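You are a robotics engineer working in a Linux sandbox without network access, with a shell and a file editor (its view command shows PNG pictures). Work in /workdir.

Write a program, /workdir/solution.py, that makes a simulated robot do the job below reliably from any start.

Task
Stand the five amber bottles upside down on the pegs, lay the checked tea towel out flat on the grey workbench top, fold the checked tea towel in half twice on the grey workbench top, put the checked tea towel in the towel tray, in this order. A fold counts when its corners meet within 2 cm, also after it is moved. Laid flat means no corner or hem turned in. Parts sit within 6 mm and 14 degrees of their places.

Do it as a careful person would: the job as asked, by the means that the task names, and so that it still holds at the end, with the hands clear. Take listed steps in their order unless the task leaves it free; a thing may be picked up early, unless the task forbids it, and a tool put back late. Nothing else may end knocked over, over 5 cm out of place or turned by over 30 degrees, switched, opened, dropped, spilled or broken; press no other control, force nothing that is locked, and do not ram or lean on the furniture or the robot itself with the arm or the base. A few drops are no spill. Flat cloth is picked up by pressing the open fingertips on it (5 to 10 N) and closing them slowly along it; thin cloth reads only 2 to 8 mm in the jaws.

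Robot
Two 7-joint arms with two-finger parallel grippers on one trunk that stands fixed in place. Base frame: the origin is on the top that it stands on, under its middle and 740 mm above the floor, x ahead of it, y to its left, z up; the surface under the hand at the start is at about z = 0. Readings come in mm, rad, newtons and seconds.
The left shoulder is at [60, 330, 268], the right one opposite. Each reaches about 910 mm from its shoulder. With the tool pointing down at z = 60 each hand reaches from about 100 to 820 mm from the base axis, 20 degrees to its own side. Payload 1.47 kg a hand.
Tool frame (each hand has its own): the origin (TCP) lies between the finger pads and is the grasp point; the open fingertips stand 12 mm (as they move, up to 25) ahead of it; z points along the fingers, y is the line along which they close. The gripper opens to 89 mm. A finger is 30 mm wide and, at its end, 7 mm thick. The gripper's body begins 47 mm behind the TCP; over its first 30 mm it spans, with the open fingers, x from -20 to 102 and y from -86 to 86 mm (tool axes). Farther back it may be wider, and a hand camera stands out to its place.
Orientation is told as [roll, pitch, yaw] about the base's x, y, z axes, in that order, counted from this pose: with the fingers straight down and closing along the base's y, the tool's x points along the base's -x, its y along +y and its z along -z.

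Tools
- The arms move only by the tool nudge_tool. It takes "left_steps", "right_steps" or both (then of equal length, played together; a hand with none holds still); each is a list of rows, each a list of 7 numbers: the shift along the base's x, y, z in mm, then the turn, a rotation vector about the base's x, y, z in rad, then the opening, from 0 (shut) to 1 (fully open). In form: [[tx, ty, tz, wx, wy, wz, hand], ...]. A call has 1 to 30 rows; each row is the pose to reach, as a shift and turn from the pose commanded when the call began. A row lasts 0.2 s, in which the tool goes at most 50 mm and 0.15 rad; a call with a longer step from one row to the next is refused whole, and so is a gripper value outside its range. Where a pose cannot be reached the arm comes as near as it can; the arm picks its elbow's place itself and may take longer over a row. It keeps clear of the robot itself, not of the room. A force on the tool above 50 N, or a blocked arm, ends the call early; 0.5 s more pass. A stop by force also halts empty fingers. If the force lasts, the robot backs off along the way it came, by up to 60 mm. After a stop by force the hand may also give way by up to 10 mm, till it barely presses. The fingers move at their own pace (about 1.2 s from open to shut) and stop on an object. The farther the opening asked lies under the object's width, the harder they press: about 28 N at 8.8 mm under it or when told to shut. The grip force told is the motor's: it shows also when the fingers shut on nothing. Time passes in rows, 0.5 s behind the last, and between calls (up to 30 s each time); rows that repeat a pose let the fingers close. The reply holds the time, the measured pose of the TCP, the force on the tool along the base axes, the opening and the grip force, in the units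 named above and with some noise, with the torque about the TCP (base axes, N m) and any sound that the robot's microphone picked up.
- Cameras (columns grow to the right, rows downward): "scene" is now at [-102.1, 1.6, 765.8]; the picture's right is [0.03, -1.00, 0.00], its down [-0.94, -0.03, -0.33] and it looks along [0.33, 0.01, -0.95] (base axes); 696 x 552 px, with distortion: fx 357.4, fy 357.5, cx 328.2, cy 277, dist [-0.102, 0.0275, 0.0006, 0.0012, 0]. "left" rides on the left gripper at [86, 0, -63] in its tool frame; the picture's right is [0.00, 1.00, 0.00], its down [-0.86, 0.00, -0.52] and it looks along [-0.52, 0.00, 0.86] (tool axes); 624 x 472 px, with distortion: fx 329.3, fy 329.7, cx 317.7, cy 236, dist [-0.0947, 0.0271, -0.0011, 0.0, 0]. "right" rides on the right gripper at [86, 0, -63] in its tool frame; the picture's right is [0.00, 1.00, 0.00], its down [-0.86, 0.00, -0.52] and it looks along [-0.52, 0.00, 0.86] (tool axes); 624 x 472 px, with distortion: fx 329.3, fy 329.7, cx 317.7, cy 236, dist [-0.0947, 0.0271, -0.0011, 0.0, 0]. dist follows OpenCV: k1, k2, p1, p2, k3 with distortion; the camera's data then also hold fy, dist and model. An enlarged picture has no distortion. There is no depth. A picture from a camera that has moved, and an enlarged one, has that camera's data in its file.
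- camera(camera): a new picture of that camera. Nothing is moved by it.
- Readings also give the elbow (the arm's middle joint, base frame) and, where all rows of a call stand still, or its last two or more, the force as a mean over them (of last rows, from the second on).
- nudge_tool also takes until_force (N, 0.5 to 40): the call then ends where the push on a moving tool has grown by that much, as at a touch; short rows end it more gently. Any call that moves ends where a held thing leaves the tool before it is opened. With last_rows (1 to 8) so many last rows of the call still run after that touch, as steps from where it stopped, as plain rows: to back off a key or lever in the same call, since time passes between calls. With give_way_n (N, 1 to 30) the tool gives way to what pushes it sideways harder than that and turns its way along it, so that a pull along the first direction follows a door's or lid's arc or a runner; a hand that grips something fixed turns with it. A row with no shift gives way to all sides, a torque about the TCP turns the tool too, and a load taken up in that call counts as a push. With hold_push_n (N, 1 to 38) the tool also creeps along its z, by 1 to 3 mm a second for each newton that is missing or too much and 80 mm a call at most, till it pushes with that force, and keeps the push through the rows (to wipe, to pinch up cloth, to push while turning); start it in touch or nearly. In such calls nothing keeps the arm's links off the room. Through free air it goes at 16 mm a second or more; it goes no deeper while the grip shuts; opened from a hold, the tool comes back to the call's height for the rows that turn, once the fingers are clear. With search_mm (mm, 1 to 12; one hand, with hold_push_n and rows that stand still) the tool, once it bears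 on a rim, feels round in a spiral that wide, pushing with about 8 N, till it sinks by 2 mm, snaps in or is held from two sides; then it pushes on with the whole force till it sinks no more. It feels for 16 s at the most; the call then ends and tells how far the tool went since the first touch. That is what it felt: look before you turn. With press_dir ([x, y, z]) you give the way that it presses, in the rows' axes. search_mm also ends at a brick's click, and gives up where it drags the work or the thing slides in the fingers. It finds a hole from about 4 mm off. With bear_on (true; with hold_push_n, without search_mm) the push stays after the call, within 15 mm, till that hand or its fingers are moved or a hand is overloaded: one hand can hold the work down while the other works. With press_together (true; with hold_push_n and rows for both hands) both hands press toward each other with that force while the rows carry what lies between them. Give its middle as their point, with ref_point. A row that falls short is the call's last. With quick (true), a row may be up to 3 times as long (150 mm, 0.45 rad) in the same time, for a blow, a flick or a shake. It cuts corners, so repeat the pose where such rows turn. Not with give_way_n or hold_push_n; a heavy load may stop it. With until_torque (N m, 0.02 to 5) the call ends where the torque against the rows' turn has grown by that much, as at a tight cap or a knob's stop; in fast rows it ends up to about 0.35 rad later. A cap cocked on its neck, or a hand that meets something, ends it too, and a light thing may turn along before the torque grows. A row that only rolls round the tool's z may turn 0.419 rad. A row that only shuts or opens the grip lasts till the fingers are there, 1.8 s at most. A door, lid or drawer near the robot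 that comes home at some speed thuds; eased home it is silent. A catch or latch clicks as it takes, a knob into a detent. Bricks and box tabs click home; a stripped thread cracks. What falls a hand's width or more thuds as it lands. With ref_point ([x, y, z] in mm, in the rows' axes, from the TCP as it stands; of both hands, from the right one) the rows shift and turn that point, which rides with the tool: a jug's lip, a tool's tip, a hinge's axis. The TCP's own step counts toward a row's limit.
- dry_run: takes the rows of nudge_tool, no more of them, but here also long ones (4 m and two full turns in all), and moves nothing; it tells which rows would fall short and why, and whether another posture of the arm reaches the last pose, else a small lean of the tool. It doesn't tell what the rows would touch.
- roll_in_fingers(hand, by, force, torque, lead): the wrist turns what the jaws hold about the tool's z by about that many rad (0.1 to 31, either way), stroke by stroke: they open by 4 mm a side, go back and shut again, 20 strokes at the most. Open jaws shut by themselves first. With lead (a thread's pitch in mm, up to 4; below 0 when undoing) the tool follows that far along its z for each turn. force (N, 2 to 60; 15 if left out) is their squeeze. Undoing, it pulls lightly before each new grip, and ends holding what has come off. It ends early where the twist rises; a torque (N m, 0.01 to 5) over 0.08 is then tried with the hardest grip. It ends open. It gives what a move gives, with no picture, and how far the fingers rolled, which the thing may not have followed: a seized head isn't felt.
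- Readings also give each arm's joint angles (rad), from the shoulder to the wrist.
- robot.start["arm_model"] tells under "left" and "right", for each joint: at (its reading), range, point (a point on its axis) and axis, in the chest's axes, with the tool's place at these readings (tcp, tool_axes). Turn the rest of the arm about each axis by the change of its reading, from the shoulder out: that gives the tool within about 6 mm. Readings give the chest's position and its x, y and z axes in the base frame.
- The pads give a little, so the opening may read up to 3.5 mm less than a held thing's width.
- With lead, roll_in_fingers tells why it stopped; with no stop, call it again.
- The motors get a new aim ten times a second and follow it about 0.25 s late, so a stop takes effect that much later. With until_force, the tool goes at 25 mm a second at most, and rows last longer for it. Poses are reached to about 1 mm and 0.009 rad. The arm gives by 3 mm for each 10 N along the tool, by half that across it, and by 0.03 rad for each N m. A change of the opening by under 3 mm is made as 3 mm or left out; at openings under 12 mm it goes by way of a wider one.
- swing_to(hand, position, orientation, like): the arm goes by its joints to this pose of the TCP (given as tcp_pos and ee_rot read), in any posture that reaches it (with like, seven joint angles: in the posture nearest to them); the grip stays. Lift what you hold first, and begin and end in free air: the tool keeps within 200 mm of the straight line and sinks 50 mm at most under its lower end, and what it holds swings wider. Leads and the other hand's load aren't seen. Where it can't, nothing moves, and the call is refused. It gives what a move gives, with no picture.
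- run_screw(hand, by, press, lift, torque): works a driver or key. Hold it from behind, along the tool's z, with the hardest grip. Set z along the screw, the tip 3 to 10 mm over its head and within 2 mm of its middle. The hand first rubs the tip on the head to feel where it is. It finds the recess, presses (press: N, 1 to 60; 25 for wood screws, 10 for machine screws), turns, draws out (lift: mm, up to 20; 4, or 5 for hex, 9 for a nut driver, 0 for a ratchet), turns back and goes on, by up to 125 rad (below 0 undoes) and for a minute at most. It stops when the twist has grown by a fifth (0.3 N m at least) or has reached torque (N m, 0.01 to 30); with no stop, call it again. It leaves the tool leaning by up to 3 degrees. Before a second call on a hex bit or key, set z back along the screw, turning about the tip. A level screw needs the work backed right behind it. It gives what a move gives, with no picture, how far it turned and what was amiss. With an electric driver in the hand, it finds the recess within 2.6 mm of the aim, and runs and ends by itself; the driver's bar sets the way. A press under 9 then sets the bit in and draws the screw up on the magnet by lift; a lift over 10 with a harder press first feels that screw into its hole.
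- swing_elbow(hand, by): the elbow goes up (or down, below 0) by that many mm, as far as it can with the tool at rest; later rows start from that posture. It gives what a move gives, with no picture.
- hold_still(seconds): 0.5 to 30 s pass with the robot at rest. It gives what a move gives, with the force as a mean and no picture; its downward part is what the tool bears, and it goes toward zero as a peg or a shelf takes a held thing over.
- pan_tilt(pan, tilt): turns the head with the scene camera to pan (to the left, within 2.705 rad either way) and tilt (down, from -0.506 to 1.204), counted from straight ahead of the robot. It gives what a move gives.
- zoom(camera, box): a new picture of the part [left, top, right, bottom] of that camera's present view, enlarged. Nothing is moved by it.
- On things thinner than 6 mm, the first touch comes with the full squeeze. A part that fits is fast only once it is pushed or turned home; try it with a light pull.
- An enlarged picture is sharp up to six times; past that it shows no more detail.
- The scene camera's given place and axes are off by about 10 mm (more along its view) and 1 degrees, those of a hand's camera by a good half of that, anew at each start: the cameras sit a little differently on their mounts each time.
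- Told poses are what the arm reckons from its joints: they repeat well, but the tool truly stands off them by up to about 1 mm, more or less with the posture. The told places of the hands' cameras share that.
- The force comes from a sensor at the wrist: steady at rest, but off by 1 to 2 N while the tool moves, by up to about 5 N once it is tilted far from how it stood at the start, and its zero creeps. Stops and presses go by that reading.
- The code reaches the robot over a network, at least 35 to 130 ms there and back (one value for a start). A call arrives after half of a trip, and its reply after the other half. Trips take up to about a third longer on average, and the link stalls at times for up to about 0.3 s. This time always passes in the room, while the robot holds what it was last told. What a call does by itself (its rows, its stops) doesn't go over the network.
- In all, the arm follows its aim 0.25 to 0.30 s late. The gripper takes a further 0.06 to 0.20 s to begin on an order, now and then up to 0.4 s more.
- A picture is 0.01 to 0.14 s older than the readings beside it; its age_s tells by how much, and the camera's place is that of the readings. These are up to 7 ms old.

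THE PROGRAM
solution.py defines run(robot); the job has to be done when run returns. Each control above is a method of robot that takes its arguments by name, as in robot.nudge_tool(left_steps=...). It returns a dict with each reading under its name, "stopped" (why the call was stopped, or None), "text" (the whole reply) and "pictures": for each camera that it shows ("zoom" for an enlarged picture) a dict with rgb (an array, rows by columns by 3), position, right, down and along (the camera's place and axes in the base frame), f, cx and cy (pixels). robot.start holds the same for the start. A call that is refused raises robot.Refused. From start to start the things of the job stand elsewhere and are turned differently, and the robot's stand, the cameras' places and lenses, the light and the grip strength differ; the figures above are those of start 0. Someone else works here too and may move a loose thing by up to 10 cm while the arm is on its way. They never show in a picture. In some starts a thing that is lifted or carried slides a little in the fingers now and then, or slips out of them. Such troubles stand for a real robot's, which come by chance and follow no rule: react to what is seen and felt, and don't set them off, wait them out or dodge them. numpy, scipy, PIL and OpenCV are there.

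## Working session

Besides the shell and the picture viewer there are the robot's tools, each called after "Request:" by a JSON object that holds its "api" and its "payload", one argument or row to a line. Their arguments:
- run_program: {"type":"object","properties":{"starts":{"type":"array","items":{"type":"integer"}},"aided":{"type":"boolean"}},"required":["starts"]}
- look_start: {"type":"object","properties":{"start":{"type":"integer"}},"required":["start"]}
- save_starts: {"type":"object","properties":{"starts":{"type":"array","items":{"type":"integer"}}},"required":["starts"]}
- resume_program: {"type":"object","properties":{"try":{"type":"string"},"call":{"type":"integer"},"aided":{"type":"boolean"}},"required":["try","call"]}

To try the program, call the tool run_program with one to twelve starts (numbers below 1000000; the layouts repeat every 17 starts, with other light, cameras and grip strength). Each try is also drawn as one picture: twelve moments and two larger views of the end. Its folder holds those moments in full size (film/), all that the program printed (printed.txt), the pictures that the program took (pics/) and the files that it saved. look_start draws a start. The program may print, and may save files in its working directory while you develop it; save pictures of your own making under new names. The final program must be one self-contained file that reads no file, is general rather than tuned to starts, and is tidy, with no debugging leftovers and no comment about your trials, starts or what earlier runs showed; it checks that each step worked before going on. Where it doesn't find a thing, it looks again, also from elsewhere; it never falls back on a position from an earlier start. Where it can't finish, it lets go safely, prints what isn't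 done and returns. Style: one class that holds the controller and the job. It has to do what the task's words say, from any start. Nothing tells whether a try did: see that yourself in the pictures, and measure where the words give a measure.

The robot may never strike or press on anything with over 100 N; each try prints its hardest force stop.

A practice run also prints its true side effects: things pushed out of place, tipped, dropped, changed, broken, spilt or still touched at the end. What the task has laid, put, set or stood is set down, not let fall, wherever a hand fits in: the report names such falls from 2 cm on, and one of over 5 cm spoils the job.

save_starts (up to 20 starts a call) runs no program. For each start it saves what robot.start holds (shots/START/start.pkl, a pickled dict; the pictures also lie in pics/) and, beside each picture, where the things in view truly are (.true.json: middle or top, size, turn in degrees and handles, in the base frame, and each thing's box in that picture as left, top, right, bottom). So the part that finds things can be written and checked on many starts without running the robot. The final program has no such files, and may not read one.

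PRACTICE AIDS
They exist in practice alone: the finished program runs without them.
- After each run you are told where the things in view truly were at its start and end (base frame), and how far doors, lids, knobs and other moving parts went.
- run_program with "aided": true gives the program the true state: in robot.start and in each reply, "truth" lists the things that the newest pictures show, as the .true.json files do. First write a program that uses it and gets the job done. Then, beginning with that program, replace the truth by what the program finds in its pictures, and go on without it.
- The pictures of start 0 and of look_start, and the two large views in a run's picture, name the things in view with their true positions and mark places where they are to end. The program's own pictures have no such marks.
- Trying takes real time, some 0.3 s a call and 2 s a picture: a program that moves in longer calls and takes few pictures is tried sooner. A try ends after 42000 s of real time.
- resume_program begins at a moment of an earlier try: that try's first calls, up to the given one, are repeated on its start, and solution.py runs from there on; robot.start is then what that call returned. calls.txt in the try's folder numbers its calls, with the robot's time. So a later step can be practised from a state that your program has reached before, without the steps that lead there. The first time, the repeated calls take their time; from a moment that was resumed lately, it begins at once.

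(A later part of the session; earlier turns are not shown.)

```bash
cd /workdir; cat src/d_bottles.py
```

```text
    # ------------------------------------------------------------ finding the rack and the bottles

    def free_pegs(self):
        return [peg for peg in range(5) if peg not in self.filled]

    def standing(self):
        return [bottle_on_peg(self.rack, peg) for peg in self.filled]

    def hidden(self, eye, points):
        """Which of the points lie behind a standing bottle."""
        sight = eye + np.linspace(0.3, 1, 40)[:, None, None] * (points - eye)
        gaps = [segment_distance(sight, foot + 10 * axis, foot + 60 * axis).min(0) for foot, axis in self.standing()]
        return np.min(gaps + [np.full(len(points), np.inf)], 0) < BOTTLE_RADIUS + 3

    def peg_errors(self, view, rack, pegs, outline=True):
        """How far (mm) the pegs' outlines or middle lines lie off the green in a view, as a function of the rack's
        pose and the camera's error; only the points count that the given pose puts in sight."""
        distance = signed_distance(peg_mask(view["rgb"]))
        depths = 0.0 if outline else np.repeat([0.5, 2, 3, 3, 3, 3], len(pegs))

        def points(rack):
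            tips, frame = rack_frame(rack)
            if outline:
                return np.vstack([peg_outline(view["place"], tips[peg], frame[:, 2]) for peg in pegs])
            return np.vstack([tips[pegs] - s * frame[:, 2] for s in (1, 4, 20, 36, 52, PEG_LENGTH)])
        seen = in_picture(view, project(view, points(rack)), 6) & ~self.hidden(view["place"], points(rack))
        scale = (points(rack) - view["place"]) @ view["axes"][:, 2] / view["focus"][0]
        return lambda rack, error=np.zeros(6): (sample(distance, project(corrected(view, error), points(rack))) * scale + depths)[seen]

    def fit_rack(self, views, start):
        rack = start
        for outline, widths in ((False, (8, 3)), (True, (1.5, 0.6))):
            errors = [self.peg_errors(view, rack, self.free_pegs(), outline) for view in views]
            rack = robust_fit(lambda r: np.concatenate([e(r) for e in errors] + [(r - start) / [30, 30, 10, 0.05, 0.1, 0.1]]),
                              rack, RACK_STEPS, widths)
        return rack

    def shift_rack(self, view, peg):
        """The rack's pose as a close view of this peg and the free ones beside it shows it, or None."""
        rack, pegs = self.rack, [other for other in self.free_pegs() if abs(other - peg) <= 1]
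        doubt = np.array([4.0, 4.0, 0.8])
        for outline, widths in ((False, (3,)), (True, (1.0, 0.4))):
            errors = self.peg_errors(view, rack, pegs, outline)
            rack = np.r_[robust_fit(lambda tip: np.r_[errors(np.r_[tip, rack[3:]]), (tip - self.rack[:3]) @ view["axes"] / doubt],
                                    rack[:3], [0.5] * 3, widths), rack[3:]]
        self.log("close", rack - self.rack, self.peg_match(view, rack, [peg]))  # DEV
        return rack if self.peg_match(view, rack, [peg]) > 0.55 and norm(rack - self.rack) < 7 else None

    def peg_match(self, view, rack, pegs):
        """The share of these pegs' outline that the view confirms."""
        errors = self.peg_errors(view, rack, pegs)(rack)
        return np.sum(np.abs(errors) < 1.6) / max(6, len(errors))

    def search_rack(self, views, centre):
        """The rack pose near a place that best explains the free pegs and the bottles on the others."""
        yaws = np.arange(0, PI, 0.06) if self.rack is None else self.rack[3] + np.arange(-0.7, 0.71, 0.05)
        height = 90.0 if self.rack is None else self.rack[2]
        grid = np.stack(np.meshgrid(*[c + np.arange(-96, 97, 6.0) for c in centre[:2]], yaws), -1).reshape(-1, 3)
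        cost = np.zeros(len(grid))
        for view in views:
            distances = [signed_distance(mask(view["rgb"])) for mask in (peg_mask, dark_mask)]
            for peg in range(5):
                xy = grid[:, :2] + (peg - 2) * PEG_PITCH * toward(grid[:, 2]).T
                for below in (8, 45):
                    pixels = project(view, np.c_[xy, np.full(len(grid), height - below)])
                    distance = np.clip(sample(distances[peg in self.filled], pixels), 0, 25)
                    cost += np.where(in_picture(view, pixels), distance, 12)
        x, y, yaw = grid[cost.argmin()]
        return np.array([x, y, height, yaw, 0.0, 0.0])

    def seen_pegs(self, view):
        """Rough places of the peg-like green spots in a view."""
        places = []
        for pixels in blobs(peg_mask(view["rgb"]), 8):
            place = on_plane(view, pixels.mean(0), 65)
            if 25 < len(pixels) * (norm(place - view["place"]) / view["focus"][0]) ** 2 < 700 and 120 < place[0] < 650:
                places.append(place)
        return np.array(places).reshape(-1, 3)

    def locate_rack(self, views, centre):
        """The rack's pose near a place; of a bare rack, the one along its row that leaves no peg unexplained."""
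        def support(rack):
            return sum(np.where(np.abs(self.peg_errors(view, rack, self.free_pegs())(rack)) < 6, 1, -1).sum() for view in views)

        start = self.search_rack(views, centre)
        shifts = (0,) if self.filled else (0, -PEG_PITCH, PEG_PITCH)
        return max([self.fit_rack(views, start + np.r_[shift * toward(start[3]), np.zeros(4)]) for shift in shifts], key=support)

    def first_rack(self, hand, views, centre):
        """Finds the bare rack together with the error of the hand's camera; returns the views corrected, or None."""
        views = self.calibrate(hand, views)
        rack, pegs = self.locate_rack(views, centre), self.free_pegs()
        fingers, errors = self.finger_errors(views), [self.peg_errors(view, rack, pegs) for view in views]
        both = robust_fit(lambda x: np.concatenate([fingers(x[:6])] + [1.3 * e(x[6:], x[:6]) for e in errors]),
                          np.r_[np.zeros(6), rack], CAMERA_STEPS + RACK_STEPS, (2, 0.8))
        views, rack = [corrected(view, both[:6]) for view in views], both[6:]
        self.log("cal", self.camera_error[hand] + both[:6], rack, [max(self.peg_match(view, rack, [peg]) for view in views) for peg in pegs])  # DEV
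        if not all(any(self.peg_match(view, rack, [peg]) > 0.7 for view in views) for peg in pegs):
            return None
        self.camera_error[hand] += both[:6]
        self.rack = rack
        return views

    def survey_rack(self, hand, centre):
        """Looks at the rack from three sides and finds its pose; returns the views, or None where it isn't there."""
        azimuth = heading(centre[:2] - BASE[hand])
        place = np.r_[centre[:2] + 15 * toward(azimuth), 255]
        self.swing(hand, self.over(hand, place, azimuth + PI - 1.2))
        views = [self.look_from(hand, place, azimuth + PI + twist) for twist in (-1.2, 0, 1.2)]
        if self.rack is None:
            return self.first_rack(hand, views, centre)
        if not self.free_pegs():
            return views
        for moved in (False, True):
            rack = self.locate_rack(views, centre) if moved else self.fit_rack(views, self.rack)
            match = np.median([self.peg_match(view, rack, self.free_pegs()) for view in views])
            self.log("rack", moved, rack, match)  # DEV
            if match > 0.55 and abs(rack[2] - self.rack[2]) < 8 and abs(norm(rack[4:]) - norm(self.rack[4:])) < 0.1:
                self.rack = rack
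                return views
        return None

    def find_rack(self, hand):
        """Looks where the rack was, then where the head sees pegs, then over the arm's half of the bench."""
        views = None if self.rack is None else self.survey_rack(hand, (self.rack[:3] + rack_frame(self.rack)[0][self.free_pegs() or [2]].mean(0)) / 2)
        for y in (None, 0, 130, -130):
            if not views:
                spots = self.seen_pegs(self.look("scene") if y is None else self.look_from(hand, [400, BASE[hand][1] + y, 330], PI))
                views = len(spots) and self.survey_rack(hand, np.median(spots, 0))
        if not views:
            raise RuntimeError("the pegs were not found")
        self.filled = [peg for peg in self.filled if sum(self.bare(view, peg) for view in views) < 2]
        self.log("filled", self.filled)  # DEV

    def fit_bottle(self, view, pixels):
        """The foot and axis of a lying bottle that fills these pixels, or None."""
        points = on_plane(view, pixels, 27)
        spread = points - points.mean(0)
        axis = np.linalg.svd(spread, full_matrices=False)[2][0]
        axis *= np.sign(np.sum((spread @ axis) ** 3))
        if not (75 < np.ptp(spread @ axis) < 135 and np.ptp(spread @ np.cross(UP, axis)) < 62):
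            return None
        mask = np.zeros(view["rgb"].shape[:2], bool)
        mask[tuple(pixels.astype(int).T[::-1])] = True
        distance = signed_distance(mask)
        level = BOTTLE_RADIUS + BOARD_HEIGHT * (wood_mask(view["rgb"], usual_grey(view["rgb"]))[(distance > 3) & (distance < 14)].mean() > 0.15)

        def errors(x):
            outline = bottle_outline(view["place"], np.r_[x[:2], level], np.r_[toward(x[2]), 0])
            return np.r_[sample(distance, project(view, outline)) - x[3], x[3]]
        x = robust_fit(errors, np.r_[(points.mean(0) - 39 * axis)[:2], heading(axis), 0], [1, 1, 0.01, 0.3])
        self.log("bottle", x, level, np.percentile(np.abs(errors(x)), 70))  # DEV
        if np.percentile(np.abs(errors(x)), 70) > 2.0 or abs(x[3]) > 3:
            return None
        return np.r_[x[:2], level], np.r_[toward(x[2]), 0]

    def seen_bottles(self, view):
        mask = morph(bottle_mask(view["rgb"]), cv2.MORPH_OPEN, 2)
        fits = [self.fit_bottle(view, pixels) for pixels in blobs(mask, 700) if in_picture(view, pixels, 2).all()
                and all(norm(np.cross(foot + 35 * axis - view["place"], rays(view, pixels.mean(0)))) > 28 for foot, axis in self.standing())]
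        return [fit for fit in fits if fit]

    def note_bottles(self, seen):
        self.bottles = [old for old in self.bottles
                        if all(norm(old[0] + 46 * old[1] - foot - 46 * axis) > 30 for foot, axis in seen)] + seen

    def find_bottles(self, hand):
        """Looks over the places where the head sees amber, then round the rack, till all lying bottles are known."""
        scene = self.look("scene")
        amber = np.argwhere(morph(bottle_mask(scene["rgb"]), cv2.MORPH_OPEN, 3))[:, ::-1]
        spots = on_plane(scene, amber, 27) if len(amber) else np.zeros((0, 3))
        near = norm(spots - self.rack[:3]) < 340
        for foot, _ in self.standing():
            near &= norm(np.cross(foot - 30 * UP - scene["place"], unit(spots - scene["place"]))) > 50
        centre = np.median(spots[near], 0)[:2] if near.sum() > 40 else self.rack[:2] + [160, 0]
        self.bottles = []
        for shift in ((0, 0), (60, -90), (60, 90), (-90, 120), (-90, -120), (130, 0)):
            self.note_bottles(self.seen_bottles(self.look_from(hand, [*(centre + shift), 250], PI)))
            if len(self.bottles) >= len(self.free_pegs()):
                break
        self.spots += self.bottles
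        if not self.bottles:
            raise RuntimeError("no lying bottle was found")

    # ------------------------------------------------------------ standing the bottles on the pegs

    def plan_bottle(self, hand, bottle, peg, others):
        """The room, grasp tilt and way of approach that leave most room for this bottle and peg."""
        tips, frame = rack_frame(self.rack)
        stood = [(foot, axis) for foot, axis in others if axis[2] < -0.5]
        choices = []
        for tilt in np.radians([14, 18, 22, 26, 31, 36]):
            place, axes = grasp_pose(*bottle, tilt)
            room = min(clearance(place, axes, ASTRIDE, self.rack, stood, False) + 5, 16,
                       *[self.reach_margin(hand, place + up * UP, axes) + 12 for up in (0, 75)])
            strain = 6 * abs(tilt - 0.5) + 20 * max(0.0, 0.15 - self.posture(hand, place, axes)[0][5])
            held = (axes.T @ (bottle[0] - place), axes.T @ bottle[1])
            inward = heading(BASE[hand] - tips[peg, :2])
            for swerve in np.radians(np.arange(-90, 91, 12)):
                pose = peg_pose(held, tips[peg], frame[:, 2], inward + swerve)
                least = min(room, clearance(*pose, ASTRIDE, self.rack, others))
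                choices.append((least - 3 * abs(swerve) - strain, least, tilt, inward + swerve, pose))
        for _, least, tilt, approach, pose in sorted(choices, key=lambda choice: -choice[0])[:40]:
            if self.reach_margin(hand, *pose) > -10:
                return least, tilt, approach
        return -99.0, 0.4, PI

    def plan_order(self, hand):
        """Pairs of bottle and peg, each taken from the end of its row that leaves most room."""
        row = sorted(self.bottles, key=lambda bottle: bottle[0][1])
        orders = []
        for bottles in (row, row[::-1]):
            for pegs in (self.free_pegs(), self.free_pegs()[::-1]):
                stood, rooms = self.standing(), []
                for i, (bottle, peg) in enumerate(zip(bottles, pegs)):
                    rooms.append(self.plan_bottle(hand, bottle, peg, bottles[i + 1:] + stood)[0])
                    stood.append(bottle_on_peg(self.rack, peg))
                orders.append((min(rooms) + 0.3 * np.mean(rooms), list(zip(bottles, pegs))))
                self.log("order", pegs, np.round(rooms))  # DEV
        return max(orders, key=lambda order: order[0])[1]

    def straddle(self, hand, bottle, others, place, axes):
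        """Lowers the fingers astride a lying bottle; their thin ends first ease it away from a close neighbour."""
        across = np.cross(UP, bottle[1])
        beside = [(foot - bottle[0]) @ across for foot, _ in others if norm(foot - bottle[0]) < 75]
        shift = np.clip(sum(-np.sign(b) * max(0.0, 54 - abs(b)) for b in beside), -6, 6)
        above, goal = place + np.clip(shift, -1.8, 1.8) * across, place + shift * across
        self.go(**{hand: [(above + 45 * UP, axes, ASTRIDE)]})
        self.raise_elbow(hand)
        for _ in range(2):
            if self.attempt(5, options=dict(until_force=7), **{hand: [(p, axes, None) for p in (above + 8 * UP, goal + 8 * UP, goal)]}):
                return True
            self.go(**{hand: [self.raised(hand, 1)]})
            if self.place(hand)[2] < goal[2] + 5 + BOTTLE_RADIUS + BOARD_HEIGHT - bottle[0][2]:
                return True
            above, goal = place, place + 0.5 * shift * across
            self.go(rest=2, **{hand: [(above + 14 * UP, axes, ASTRIDE - 3.5)]})
        return False

    def holds_bottle(self, hand):
        return self.width[hand] == 0 and 28 < self.gap(hand) < 40

    def take_bottle(self, hand, bottle, others, place, axes):
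        """Grips a lying bottle and notes where; tells whether that worked."""
        if self.straddle(hand, bottle, others, place, axes):
            self.grip(hand, 0)
            self.grasp = self.pose(hand)
            if self.holds_bottle(hand):
                self.raise_elbow(hand)
                return True
            self.grip(hand, ASTRIDE)
        return False

    def make_room(self, hand, bottle, peg, others):
        """Carries a bottle whose foot is hard to get at to the best free place of those where bottles have lain."""
        def by_shoulder(foot, axis):
            return grasp_pose(foot + 20 * axis, axis, 0.05)

        spots = [(self.plan_bottle(hand, spot, peg, others)[0], spot) for spot in self.spots[:10]
                 if all(norm(spot[0] + 46 * spot[1] - foot - 46 * axis) > (45 if spot[1] @ axis > 0.97 else 100) for foot, axis in others)]
        room, spot = max(spots, key=lambda pair: pair[0], default=(-99, None))
        if room > 0 and clearance(*by_shoulder(*bottle), ASTRIDE, self.rack, self.standing(), False) > 0:
            if self.take_bottle(hand, bottle, others, *by_shoulder(*bottle)):
                self.grasp = by_shoulder(*spot)
                self.lay_down(hand)

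    def pick_bottle(self, hand, bottle, peg):
        """Returns how the bottle lies in the hand and the way to its peg, or None where it wasn't picked up."""
        def nearest(bottles):
            return min(bottles, key=lambda other: norm(other[0] - bottle[0]))

        def others():
            return [other for other in self.bottles if other is not bottle] + self.standing()

        bottle = nearest(self.bottles)
        place, axes = grasp_pose(*bottle, self.plan_bottle(hand, bottle, peg, others())[1])
        self.swing(hand, self.over(hand, [*place[:2], 240], heading(bottle[1]) + PI))
        seen = self.attempt(rest=1, **{hand: [(place + 75 * UP, axes, 50)]}) and self.seen_bottles(self.look(hand))
        if not seen or norm(nearest(seen)[0] - bottle[0]) > 25:
            return None
        self.note_bottles(seen)
        bottle = nearest(seen)
        room, tilt, approach = self.plan_bottle(hand, bottle, peg, others())
        self.log("plan", peg, room, np.degrees([tilt, approach]))  # DEV
        if room < -4:
            self.make_room(hand, bottle, peg, others())
        if room < -4 or not self.take_bottle(hand, bottle, others(), *grasp_pose(*bottle, tilt)):
            return None
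        place, axes = self.grasp
        self.bottles = [other for other in self.bottles if other is not bottle]
        return (axes.T @ (bottle[0] - place) * [1, 0, 1], unit(axes.T @ bottle[1] * [1, 0, 1])), approach

    def fit_held(self, view, held):
        """How the bottle lies in the hand; it may have slid or turned since it was grasped."""
        distance = signed_distance(bottle_mask(view["rgb"]))

        def lie(x):
            """Moved along and across its axis in the jaws, turned about their middle, and a little askew."""
            axis = turn([0, x[2], 0]) @ held[1]
            foot = held[0] + 18 * (held[1] - axis) + x[0] * held[1] + x[1] * np.cross([0, 1, 0], held[1])
            return foot * [1, 0, 1] + [0, x[3], 0], unit(axis * [1, 0, 1] + [0, x[4] * axis[0], 0])

        def errors(x):
            foot, axis = lie(x)
            points = bottle_outline(view["place"], view["tcp"] + view["mount"] @ foot, view["mount"] @ axis, True)
            return sample(distance, project(view, points)) - 0.35

        def refined(guess):
            return robust_fit(lambda x: np.r_[errors(x), x / [4, 2.5, 0.03, 0.6, 0.015]], guess, [1, 1, 0.01, 1, 0.01], (3, 1))

        def cost(x):
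            return np.minimum(np.abs(errors(x)), 12).mean() + 0.05 * norm(np.array(x[:3]) * [1, 1, 60])

        guesses = [(a, b, c, 0.3, 0) for a in range(-9, 19, 3) for b in range(-8, 9, 4) for c in np.arange(-0.4, 0.41, 0.05)]
        x = min(refined(np.zeros(5)), refined(min(guesses, key=cost)), key=cost)
        self.log("held", x, np.mean(np.abs(errors(x)) < 2.5))  # DEV
        if np.mean(np.abs(errors(x)) < 2.5) < 0.6:
            return held
        x[1] -= np.clip(0.6 * x[1], -1.5, 1.5)  # the bottle's distance from the camera is the least certain
        return lie(x)

    def over_peg(self, held, peg, approach, height, beyond=0.0):
        """The pose that holds the bottle's mouth so high over the peg's tip, and so far beyond it."""
        tips, frame = rack_frame(self.rack)
        place, axes = peg_pose(held, tips[peg], frame[:, 2], approach)
        return place + (PEG_LENGTH + height) * frame[:, 2] + beyond * np.r_[toward(approach), 0], axes, None

    def thread_bottle(self, hand, grasped, peg, approach):
        """Lowers the held bottle over the peg, feeling for it where the rim touches; tells whether it is seated."""
        def lower(height, step, force):
            return self.attempt(step, options=dict(until_force=force), **{hand: [self.over_peg(held, peg, approach, height, beyond)]})

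        if not self.attempt(rest=1, **{hand: [self.over_peg(grasped, peg, approach, 75)]}):
            return False
        held = self.fit_held(self.look(hand), grasped)
        for beyond in (0, 3.5, -3.5, 7, -7):
            if not self.attempt(5, 1, dict(until_force=6), **{hand: [self.over_peg(held, peg, approach, 10)]}):
                return False
            view = self.look(hand)
            rack = self.shift_rack(view, peg)
            if rack is None or not self.holds_bottle(hand):
                return False
            self.rack, held = rack, self.fit_held(view, grasped)
            lower(5, 10, 6)
            if lower(-16, 2.5, 4):
                if lower(7 - PEG_LENGTH, 5, 9):
                    lower(0.5 - PEG_LENGTH, 1.5, 4)
                if norm(self.place(hand) - self.over_peg(held, peg, approach, -PEG_LENGTH)[0]) < 17:
                    return True
            if not self.attempt(15, **{hand: [self.over_peg(held, peg, approach, 10, beyond)]}):
                break
        return False

    def bare(self, view, peg):
        """Whether the view shows this peg without a bottle on it."""
        tips, frame = rack_frame(self.rack)
        pixels = project(view, tips[peg] - np.outer(np.arange(3, 45, 5), frame[:, 2]))
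        return np.mean(sample(signed_distance(peg_mask(view["rgb"])), pixels) < 4) > 0.5

    def rise(self, hand):
        """Straight up, and then upright, to a height over the standing bottles."""
        first = self.raised(hand, np.clip(240 - self.place(hand)[2], 0, 75))
        yaw = yaw_and_lean(self.pose(hand)[1])[0]
        risen = self.attempt(25, **{hand: [first, self.over(hand, [*first[0][:2], 250], yaw)]})
        if self.contorted(hand) and self.place(hand)[2] > 200:
            return self.attempt_swing(hand, self.over(hand, [*first[0][:2], 300], yaw))
        return risen

    def lay_down(self, hand):
        """Lays a bottle that the hand still holds down at the noted grasp, or else wherever it first touches."""
        if self.holds_bottle(hand):
            place, axes = self.grasp
            for _ in range(3):
                self.rise(hand)
                above = self.over(hand, [*place[:2], 280], yaw_and_lean(axes)[0])
                self.attempt_swing(hand, above)
                if self.attempt(30, **{hand: [above, (place + 45 * UP, axes, None)]}):
                    break
            self.attempt(4, options=dict(until_force=5), **{hand: [self.raised(hand, place[2] - self.place(hand)[2])]})
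            self.grip(hand, ASTRIDE)
        self.rise(hand)

    def stand_bottle(self, hand, bottle, peg):
        """One bottle from where it lies onto its peg; tells whether that worked."""
        picked = self.pick_bottle(hand, bottle, peg)
        if not (self.rise(hand) and picked and self.holds_bottle(hand)):
            return False
        if self.thread_bottle(hand, picked[0], peg, picked[1]):
            self.grip(hand, ASTRIDE)
            self.filled.append(peg)
        up = rack_frame(self.rack)[1][:, 2]
        self.attempt(20, **{hand: [(self.place(hand) + np.clip(240 - self.place(hand)[2], 0, 120) * up, None, None)]})
        if self.holds_bottle(hand):
            self.lay_down(hand)
        self.grip(hand, OPEN)
        self.find_rack(hand)
        return peg in self.filled

    def stand_bottles(self):
        spots = self.seen_pegs(self.view("scene", self.robot.start["pictures"]["scene"]))
        hand = "left" if len(spots) and np.median(spots[:, 1]) > 0 else "right"
        self.swing(OTHER[hand], self.over(OTHER[hand], [440, BASE[OTHER[hand]][1], 320], PI))
        self.swing(hand, self.over(hand, [480, BASE[hand][1] + 60 * SIDE[hand], 300], PI))
        self.find_rack(hand)
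        for _ in range(8):
            try:
                self.find_bottles(hand)
                for bottle, peg in self.plan_order(hand):
                    if not self.stand_bottle(hand, bottle, peg):
                        break
            except self.troubles as trouble:
                print("trying again, as", trouble)
                self.log("TROUBLE", str(trouble)[:150])  # DEV
            if not self.free_pegs():
                return
            self.lay_down(hand)
            self.grip(hand, OPEN)
        raise RuntimeError("%d bottles are not on their pegs" % len(self.free_pegs()))
```

```bash
cd /workdir; cat src/f_cloth.py src/g_job.py
```

```text
    # ------------------------------------------------------------ handling cloth

    def abreast(self, middle, span, yaws, angle=0.0, tucks=0.0):
        """Poses for both hands on either side of a place, on a line along y turned by angle."""
        across = np.r_[toward(angle + PI / 2), 0] * span / 2
        return {hand: self.over(hand, middle + SIDE[hand] * across, yaw + angle, tuck=tuck)
                for hand, yaw, tuck in zip(HANDS, yaws, np.broadcast_to(tucks, 2))}

    def together(self, poses, step=25, rest=0):
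        self.go(step, rest, **{hand: [pose[hand] for pose in poses] for hand in HANDS})

    def holds(self, *hands, least=1.0):
        return all(least < self.gap(hand) < 20 and self.width[hand] == 0 for hand in hands)

    def pinch(self, **grasps):
        """Presses the open fingertips on the cloth at (place, yaw, opening) and closes them along it."""
        self.go(rest=1, **{hand: [self.over(hand, [*place, 160], yaw, width), (np.r_[place, finger_lead(width) + 22], tool_axes(yaw), None)]
                           for hand, (place, yaw, width) in grasps.items()})
        self.attempt(9, options=dict(until_force=5), **{hand: [(np.r_[place, finger_lead(width) + 4], None, None)]
                                                        for hand, (place, yaw, width) in grasps.items()})
        shares = [1, 1, 1, 1, 2 / 3, 1 / 3, 0, 0]
        self.rows(dict(hold_push_n=7), **{hand: [[0] * 6 + [share * grasp[2]] for share in shares] for hand, grasp in grasps.items()})
        return self.holds(*grasps)

    def pinch_corner(self, hand, find):
        """Makes the best pinch that find offers and lifts it a little; looks and tries again where it slips."""
        tried = []
        for _ in range(3):
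            choices = find(hand, tried)
            if not choices:
                return False
            _, place, yaw, width = min(choices, key=lambda choice: choice[0] + sum(norm(choice[1] - old) < 15 for old in tried))
            self.log("pinch", hand, place, yaw, width)  # DEV
            tried.append(place)
            self.ascend([hand], 160)
            if not (self.holds(OTHER[hand]) or self.attempt_swing(hand, self.over(hand, [*place, 220], yaw))):
                continue
            if self.pinch(**{hand: (place, yaw, width)}) and self.attempt(25, **{hand: [self.raised(hand, 50)]}) and self.holds(hand, least=1.8):
                return True
            self.let_go([hand], 60)
            self.park([hand])
        return False

    def let_go(self, hands, width):
        self.rows(**{hand: [[*(-back * self.pose(hand)[1][:, 2]), 0, 0, 0, width] for back in (0, 0, 10, 35, 75)] for hand in hands})

    def put_down(self):
        """Lets go of the towel; the hand that holds it higher first draws it onto the lane."""
        holder = max((hand for hand in HANDS if self.holds(hand)), key=lambda hand: self.place(hand)[2], default=None)
        for hand in HANDS:
            if hand != holder:
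                self.let_go([hand], 50)
                self.park([hand])
        if holder:
            self.ascend([holder], 220)
            self.attempt(30, **{holder: [self.over(holder, [x, self.lane, z], PI) for x, z in ((430, 260), (300, 70))]})
            self.let_go([holder], 50)

    def stretch(self, most):
        """Draws the hands apart till the cloth between them is taut; returns their distance."""
        self.raise_elbow(*HANDS)
        across = self.place("left") - self.place("right")
        shifts = 6 * np.arange(1, np.clip((most - norm(across)) / 12 + 1, 2, 30))
        self.rows(dict(until_force=3), **{hand: [[*(SIDE[hand] * shift * unit(across)), 0, 0, 0, 0] for shift in shifts] for hand in HANDS})
        if not self.holds(*HANDS):
            raise RuntimeError("the towel slipped out")
        return norm(self.place("left") - self.place("right"))

    def hem_poses(self, places, tilts, width, angle=0.0, under=0):
        """Both hands closing along x with their fingertips at these places, tilted back toward the robot.

        With under = 1 the places are those of the outer fingers' tips."""
        poses = {}
        for hand, tilt in zip(places, np.broadcast_to(tilts, 2)):
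            yaw, *splays = self.stance[hand]
            splay = np.interp(places[hand][0], [330, 450], splays)
            frame = turn(UP * angle) @ turn([0, tilt, 0])
            axes = frame @ turn([-SIDE[hand] * splay, 0, 0]) @ tool_axes(yaw)
            back = finger_lead(width) * axes[:, 2] - 15 * np.sin(splay) * frame[:, 2] + under * width / 2 * frame[:, 0]
            poses[hand] = (places[hand] - back, axes, width)
        return poses

    def hem_way(self, way, width=0, under=0):
        """Poses along a way of (x or both hands' x, z, tilt), each hand at its own y; near its base it tilts back more."""
        poses = []
        for x, z, tilt in way:
            places = {hand: np.array([own, self.sides[hand], z]) for hand, own in zip(HANDS, np.broadcast_to(x, 2))}
            least = np.interp([norm(places[hand][:2] - BASE[hand]) for hand in HANDS], [230, 262, 340, 420], [0.14, 0, -0.25, -0.5])
            poses.append(self.hem_poses(places, np.maximum(tilt, least), width, 0.0, under))
        return poses

    def slide(self, places, shifts):
        """Presses the fingertips on the cloth at these places and moves it by the shifts."""
        self.together([self.hem_poses({hand: np.r_[places[hand], z] for hand in HANDS}, 0, 16) for z in (90, 8)], 35, 1)
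        count = int(max(norm(shift) for shift in shifts.values()) / 8) + 2
        shares = np.r_[np.zeros(4), np.linspace(0, 1, min(count, 24))[1:], 1]
        self.rows(dict(hold_push_n=5, press_dir=[0, 0, -1]),
                  **{hand: [[*(share * shifts[hand]), 0, 0, 0, 0, 16] for share in shares] for hand in HANDS})
        self.together([{hand: self.raised(hand, 110) for hand in HANDS}], 30)

    def push_out(self, towel, stance, overhang, span, offset=0.0):
        """Slides the towel till its far edge overhangs the bench, ready for hands so far apart about an offset from
        that edge's middle; returns the towel's corners as they lie then."""
        self.stance = stance
        for hand in HANDS:
            self.swing(hand, self.hem_poses({hand: np.array([self.edge - 30, self.lane + SIDE[hand] * 190, 210])}, 0, 16)[hand])
        for last in (False, False, True):
            corners = fit_sheet(towel)[0]
            middle = corners[1:3, 1].mean()
            self.sides = {hand: middle + offset + SIDE[hand] * span / 2 for hand in HANDS}
            hems = {hand: rim(towel, y, 1) for hand, y in self.sides.items()}
            aside = np.clip(middle, self.lane - 12, self.lane + 12) - middle
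            self.log("push", np.array(list(hems.values())) - self.edge, aside)  # DEV
            if last or abs(aside) < 10 and all(abs(self.edge + overhang - x) < 5 for x in hems.values()):
                return corners
            inside = np.clip(list(self.sides.values()), self.right_bound + 20, self.left_bound() - 24)
            self.slide({hand: np.array([min(hems[hand], self.edge) - 55, y]) for hand, y in zip(HANDS, inside)},
                       {hand: np.array([self.edge + overhang - hems[hand], aside]) for hand in HANDS})
            towel = self.watch_towel()

    def take_hem(self):
        """Scoops up the edge of the cloth that overhangs the bench and grips it by its faces."""
        edge = self.edge
        self.together(self.hem_way([(edge + 22, 120, 0.3), (edge + 38, 30, 0.6)], 80, 1), 35, 1)
        self.peek("above")  # DEV
        self.together(self.hem_way([(edge + x, z, 0.6) for x, z in ((38, -26), (8, -25), (4, -9), (0, 5))], 80, 1), 15, 1)
        self.together([self.hem_way([(edge, 5, 0.6)], width, 1)[0] for width in (64, 48, 36, 24, 12, 0, 0)], 15, 1)
        if not self.holds(*HANDS):
            self.drop_hem([20, 0, 30])
            raise RuntimeError("the towel's edge was missed")
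        self.together(self.hem_way([(edge - 6, 30, 0.5)]), 15)
        before = {hand: self.place(hand)[1] for hand in HANDS}
        self.rows(dict(until_force=2), **{hand: [[0, SIDE[hand] * shift, 0, 0, 0, 0, 0] for shift in (2, 4, 6)] for hand in HANDS})
        self.sides = {hand: self.sides[hand] + self.place(hand)[1] - before[hand] - SIDE[hand] for hand in HANDS}
        self.peek("gripped")  # DEV

    def shift_sides(self, shift):
        self.sides = {hand: y + shift for hand, y in self.sides.items()}

    def drop_hem(self, away=None):
        """Opens the jaws a little and draws the fingers off the cloth, by default along themselves."""
        ways = {hand: -45 * self.pose(hand)[1][:, 2] if away is None else np.array(away) for hand in HANDS}
        self.rows(**{hand: [[*(share * way), 0, 0, 0, 22] for share in (0, 0, 0, 0.3, 0.6, 1)] for hand, way in ways.items()})
        self.ascend(HANDS, 180)

    # ------------------------------------------------------------ spreading the towel

    def take_trailing(self, hand):
        """The other hand trails the towel over the lane, and this one takes the corner that is dragged last."""
        holder, side = OTHER[hand], SIDE[hand]
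        self.park([hand])
        for lower in (0, 0, 130, 240):
            way = [self.over(holder, [x, self.lane + side * y, z], -2.23 * side)
                   for x, y, z in ((235, 110, 560 - lower), (280, 80, 505 - lower), (575, -150, 280 - 0.8 * lower))]
            self.ascend([holder], 220)
            self.go(rest=5, **{holder: way[:1]})
            self.go(35, **{holder: way[1:]})
            if self.pinch_corner(hand, self.trailing_corner):
                return
        raise RuntimeError("no trailing corner was caught")

    def stretch_diagonal(self):
        """Lifts the towel by both hands and draws it taut; returns their distance."""
        span = np.clip(norm(self.place("left") - self.place("right")), 230, 380)
        self.together([{hand: self.raised(hand, 50) for hand in HANDS}, self.abreast([400, self.lane + 30, 380], span, (PI, PI))], 40)
        return self.stretch(560)

    def lay_diagonal(self, span, tolerance):
        """Lays down the two flaps that hang from the diagonal; returns the hand beside the better one and its length."""
        poses = [self.abreast([x, self.lane + 38, z], span - slack, (PI, PI))
                 for x, z, slack in ((200, 355, 12), (255, 285, 15), (335, 212, 20), (515, 100, 22))]
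        self.together(poses[:1], 35, 4)
        self.together(poses[1:], 35)
        towel, held = self.watch_towel(290), {hand: self.fingertips(hand)[:2] for hand in HANDS}
        flaps = [(doubt, hand, norm(tip - held[hand])) for hand in HANDS for doubt, tip, _ in flap_tips(towel, held[hand])
                 if doubt < tolerance and norm(tip - held[hand]) < norm(tip - held[OTHER[hand]]) + 10]
        self.log("lay", [(round(float(a), 1), b, int(c)) for a, b, c in flaps])  # DEV
        return min(flaps, default=(0, None, 0))[1:]

    def take_flap(self, hand):
        """The other hand leans aside, and this one lets go and takes the corner of the flap next to it."""
        holder = OTHER[hand]
        self.go(20, **{hand: [(self.place(hand) - [30, 12 * SIDE[hand], 15], None, None)]})
        self.let_go([hand], 54)
        axes = tool_axes(PI, 0.3 * toward(PI + 0.6 * SIDE[holder]))
        self.go(25, **{holder: [(self.fingertips(holder) - 15 * UP - 25 * axes[:, 2], axes, None)], hand: [self.raised(hand, 75)]})
        return self.pinch_corner(hand, self.flap_corner) and self.holds(holder)

    def take_short_side(self, towel):
        """Takes trailing corners, hand after hand, till two opposite ones are held, and then the one next to either;
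        returns the hands' yaws at which that short side hangs untwisted."""
        holder = "right" if towel["outline"][:, 1].mean() < self.lane + 200 else "left"
        if not self.pinch_corner(holder, self.loose_corner):
            raise RuntimeError("the towel could not be picked up")
        for rounds in range(6):
            self.take_trailing(OTHER[holder])
            span = self.stretch_diagonal()
            self.log("diagonal", span)  # DEV
            better, length = self.lay_diagonal(span, 3.2 + 0.9 * rounds) if span > 0.8 * TOWEL_LENGTH else (None, 0)
            if length < (160 if rounds else 215):
                self.let_go([holder], 54)
                holder = OTHER[holder]
            elif self.take_flap(OTHER[better]):
                return [SIDE[hand] * (PI + 0.8 if hand == better else 0.25) for hand in HANDS]
            else:
                holder = better
        raise RuntimeError("the corners of a short side were not caught")

    def spread(self, towel):
        """Hangs the towel from the corners of a short side and draws it in over the bench's far edge."""
        def clear_of_rack(x, y, z, tuck):
            eased = [yaw if abs(yaw) < 1 else np.interp(x, [220, 320], [np.copysign(PI, yaw), yaw]) for yaw in yaws]
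            for up in range(0, 130, 6):
                poses = self.abreast([x, y, z + up], span, eased, tucks=tuck)
                if all(clearance(*pose[:2], 30, self.rack, self.standing(), False) > 8 for pose in poses.values()):
                    break
            return poses

        yaws = self.take_short_side(towel)
        self.together([{hand: self.raised(hand, 110) for hand in HANDS}, self.abreast([540, self.lane, 440], 176, yaws)], 35)
        span = max(176, self.stretch(300) - 8)
        self.log("short", span)  # DEV
        self.peek("short")  # DEV
        end = min(self.lane, max(185 - span / 2, self.right_bound + 15 + span / 2))
        way = [(570, self.lane, 330, 0), (400, self.lane, 170, 0.2), *np.linspace((300, self.lane, 125, 0.3), (200, end, 85, 0.2), 5),
               (175, end, 68, 0.15), (150, end, 50, 0.1)]
        self.together([clear_of_rack(*step) for step in way], 30)
        self.raise_elbow(*HANDS)
        self.let_go(HANDS, 30)
        self.together([clear_of_rack(240, end, 190, 0), self.abreast([330, self.lane, 230], 300, yaws)], 45)

    def spread_again(self, towel):
        """Takes the towel by the faces of its far hem and draws it in once more, which leaves no corner creased."""
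        self.push_out(towel, WIDE, 15, TOWEL_WIDTH - 52)
        self.take_hem()
        self.shift_sides(self.lane - np.mean(list(self.sides.values())))
        self.together(self.hem_way([(480, 200, 0.1), (470, 400, -0.25), (545, 445, -0.45), (590, 420, -0.5)]), 35, 4)
        self.peek("hang")  # DEV
        way = self.hem_way([(590, 330, -0.4), (400, 160, 0.1), (300, 105, 0.3), (200, 66, 0.55)])
        ends = [self.hem_way([(self.edge - TOWEL_LENGTH + 14, 34, (0.7, tilt))])[0] for tilt in (0.7, 0.6, 0.5, 0.4)]
        free = [end for end in ends if clearance(*end["right"], self.rack, self.standing(), False) > 28]
        self.together(way + (free or ends[-1:])[:1], 30, 1)
        self.peek("drawn")  # DEV
        self.drop_hem([-8, 0, 40])
        self.together([self.abreast([330, self.lane, 230], 300, (PI / 2, -PI / 2))], 45)

    # ------------------------------------------------------------ folding and stowing it

    def fold_over(self, towel, stance, span, offset, flush):
        """Takes the towel by its far side and turns that over onto the near side, flush with the edges at these hands."""
        corners = self.push_out(towel, stance, 16, span, offset)
        height = (corners[1:3, 0].mean() - corners[::3, 0].mean()) / 2 + (8 if len(flush) > 1 else -17)
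        insets = {hand: corner[1] - self.sides[hand] for hand, corner in zip(HANDS, corners[2:0:-1])}
        depths = np.array([np.interp(self.sides[hand], corners[1:3, 1], corners[1:3, 0]) - self.edge for hand in HANDS])
        self.take_hem()
        self.together(self.hem_way([(self.edge + 2, 100, 0.3), (self.edge + 22, height, 0.1)]), 20, 1)
        lower = self.watch_towel()
        near = np.array([rim(lower, self.sides[hand], -1) for hand in HANDS])
        rise = lower["outline"][np.abs(lower["outline"][:, 0] - near.mean() - 38) < 12, 1]
        shift = np.mean([SIDE[hand] * (SIDE[hand] * rise).max() - insets[hand] - self.sides[hand] for hand in flush])
        self.log("aim", near, depths, shift)  # DEV
        self.shift_sides(np.clip(shift, -30, 30))
        x = near + np.clip(depths, 8, 24) + 4
        way = [(x + 195, 212, 0.05), (x + 120, 138, -0.05), (x + 55, 88, -0.15), (x + 12, 32, -0.25), (x, 16, -0.25)]
        self.together(self.hem_way([step for step in way if step[1] < height + 10]), 18, 1)
        self.peek("over")  # DEV
        self.drop_hem()

    def fold_across(self, towel):
        self.fold_over(towel, WIDE, TOWEL_WIDTH - 52, 0, HANDS)

    def press_along(self, way):
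        """Lowers the open fingertips onto the cloth at the first of these poses, and takes it along through the others."""
        def above(poses, up):
            return {hand: (place + up * UP, axes, width) for hand, (place, axes, width) in poses.items()}

        for hand, pose in above(way[0], 186).items():
            self.swing(hand, pose)
        self.go(35, 1, **{hand: [above(way[0], up)[hand] for up in (56, 0)] for hand in way[0]})
        self.attempt(25, options=dict(hold_push_n=5, press_dir=[0, 0, -1]), **{hand: [poses[hand] for poses in way[:1] * 3 + way + way[-1:]] for hand in way[0]})
        self.peek("turned")  # DEV
        self.attempt(30, **{hand: [self.raised(hand, 20)] for hand in way[0]})
        self.ascend(way[0], 130)

    def turn_towel(self, towel):
        """Turns the doubled towel on the bench, by a hand near each short side, till those face along x."""
        def poses(angle, middle):
            return {hand: (np.r_[middle + SIDE[hand] * (TOWEL_WIDTH / 2 - 31) * toward(angle + PI / 2), finger_lead(80) + 7],
                           tool_axes(angle + SIDE[hand] * PI / 2), 80) for hand in HANDS}

        def inside(angle, middle):
            """The nearest middle at which the corners keep clear of the edge and the rack."""
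            reach = np.abs([toward(angle), toward(angle + PI / 2)]).T @ [TOWEL_LENGTH / 4, TOWEL_WIDTH / 2]
            return np.array([min(middle[0], self.edge - 5 - reach[0]), max(middle[1], self.right_bound + 10 + reach[1])])

        corners = fit_sheet(towel)[0]
        axis = max(corners[2] + corners[3] - corners[0] - corners[1], corners[0] + corners[3] - corners[1] - corners[2], key=norm)
        start, middle = (heading(axis) + PI / 4) % PI - 3 * PI / 4, corners.mean(0)
        steps = np.linspace([start, *middle], [-PI / 2, middle[0], self.lane], 25)[1:]
        self.press_along([poses(start, middle)] + [poses(step[0], inside(step[0], step[1:])) for step in steps])
        self.go(left=[self.over("left", [500, self.lane + 170, 270], PI / 2)], right=[self.over("right", [330, self.lane - 170, 250], -PI / 2)])

    def fold_along(self, towel):
        self.hems_out = False
        self.fold_over(towel, NARROW, 171, 2, ["left"])

    def spin_towel(self, towel):
        """Turns the folded towel on the bench, by one hand on its middle, till its open side faces the far edge."""
        middle = fit_sheet(towel)[0].mean(0)
        shift = [min(middle[0], self.edge - 145), self.lane] - middle
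        self.press_along([{"left": (np.r_[middle + min(3 * share, 1) * shift, finger_lead(80) + 10], tool_axes(0.1 + share * PI), 80)}
                          for share in np.linspace(0, 1, 25)])
        self.hems_out = True

    def stow(self, towel):
        """Takes the folded towel by all layers of its open side and lays it down in the tray."""
        if not self.hems_out:
            self.spin_towel(towel)
            towel = self.find_towel()
        self.return_tray(towel["outline"][:, 1].max() + 14)
        middle = self.push_out(self.watch_towel(), NARROW, 20, 162, -3)[:, 1].mean()
        self.take_hem()
        self.together(self.hem_way([(self.edge - 28, 90, 0.4), (self.edge - 73, 185, 0.2)]), 25)

        def over_tray(along, z):
            centre, angle = self.tray[:2], self.tray[2]
            places = {hand: np.r_[centre + along * toward(angle) + (self.sides[hand] - middle) * toward(angle + PI / 2), z] for hand in HANDS}
            return self.hem_poses(places, (np.interp(places["left"][0], [210, 300, 380], [0.65, 0.4, 0.3]), 0.15), 0, angle)
        self.together([over_tray(-95, 185)], 30, 3)
        self.peek("hang3")  # DEV
        self.together([over_tray(*step) for step in ((-95, 155), (-65, 125), (-20, 92), (70, 38), (108, 22))], 18, 1)
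        self.peek("down")  # DEV
        self.drop_hem()
        self.go(right=[self.over("right", [430, self.tray[1] - 220, 250], -PI / 2)], left=[self.over("left", [420, self.tray[1] + 180, 250], -PI / 2)])

    # ------------------------------------------------------------ the job

    def towel_state(self, towel, highest):
        """How far the towel has come, judged by its outline, but no further than highest."""
        corners, missing = fit_sheet(towel)
        right, far, left, near = side_lengths(corners)
        deep, wide = np.array([right, left]), np.array([far, near])
        square = abs(heading(corners[1] + corners[2] - corners[0] - corners[3]))
        in_lane = self.right_bound - 70 < corners[:, 1].min() and corners[:, 1].max() < self.left_bound() + 70

        def measures(depth, width):
            return np.all(np.abs(deep - depth) < 16) and np.all(np.abs(wide - width) < 16)
        self.log("state", highest, corners.round().astype(int).tolist(), side_lengths(corners).round(1), missing.round(1).tolist())  # DEV
        box = np.sort(cv2.minAreaRect(towel["outline"].astype(np.float32))[1])
        turned = measures(TOWEL_WIDTH, TOWEL_LENGTH / 2)
        tests = {STOWED: np.all(np.abs(box - [TOWEL_WIDTH / 2 + 5, TOWEL_LENGTH / 2 + 5]) < 18) and self.outside_tray(towel["outline"]).max() < 3,
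                 QUARTERED: in_lane and square < 0.3 and measures(TOWEL_WIDTH / 2, TOWEL_LENGTH / 2),
                 TURNED: in_lane and square < 0.2 and turned,
                 HALVED: in_lane and (turned or measures(TOWEL_LENGTH / 2, TOWEL_WIDTH)),
                 FLAT: in_lane and square < 0.3 and deep.min() > 0.965 * TOWEL_LENGTH and wide.min() > 0.96 * TOWEL_WIDTH and missing.max() < 10,
                 ROUGH: in_lane and square < 0.3 and deep.min() > 0.7 * TOWEL_LENGTH and far > 0.88 * TOWEL_WIDTH and missing[1:3].max() < 25,
                 CRUMPLED: True}
        return max(state for state, passed in tests.items() if passed and state <= highest)

    def handle_towel(self):
        """Looks at the towel and takes the next step from the state that it is in, till it lies folded in the tray."""
        steps = (self.spread, self.spread_again, self.fold_across, self.turn_towel, self.fold_along, self.stow)
        state, upset = CRUMPLED, False
        for _ in range(TOWEL_STEPS):
            try:
                if upset:
                    upset = False
                    self.put_down()
                self.park()
                towel = self.find_towel(self.tray[1], 7.0) if state == QUARTERED and self.find_tray() else self.find_towel()
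                state = self.towel_state(towel, max(state + 1, FLAT))
                self.log("STATE", state)  # DEV
                if state == STOWED:
                    return
                if state in (CRUMPLED, HALVED) and self.widen_lane():
                    towel = self.find_towel()
                steps[state](towel)
            except self.troubles as trouble:
                print("trying again, as", trouble)
                self.log("TROUBLE", str(trouble)[:150])  # DEV
                upset = True
        raise RuntimeError("the towel is not folded and in the tray")

    def tidy_up(self):
        """Sets down what the hands still hold, takes them clear, and slides the tray back if it had to make way."""
        for hand in HANDS:
            if self.holds_bottle(hand):
                self.lay_down(hand)
        if any(self.holds(hand) for hand in HANDS):
            self.put_down()
        self.park()
        if self.tray_shift.any():
            self.return_tray(-np.inf)

    def work(self):
        """Takes the job's steps in their order; where one can't be finished, it says what isn't done."""
        undone = ["standing the bottles on the pegs", "spreading, folding and stowing the towel", "tidying up"]
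        try:
            self.calibrate_head() or self.calibrate_head()
            self.stand_bottles()
            undone.pop(0)
            self.survey_bench()
            self.handle_towel()
            undone.pop(0)
        except self.troubles as trouble:
            print("stopped, as", trouble)
            self.log("STOPPED", str(trouble)[:150])  # DEV
        try:
            self.tidy_up()
            undone.pop()
        except self.troubles as trouble:
            print("stopped, as", trouble)
        print("not done: " + "; ".join(undone) if undone else "done")
```

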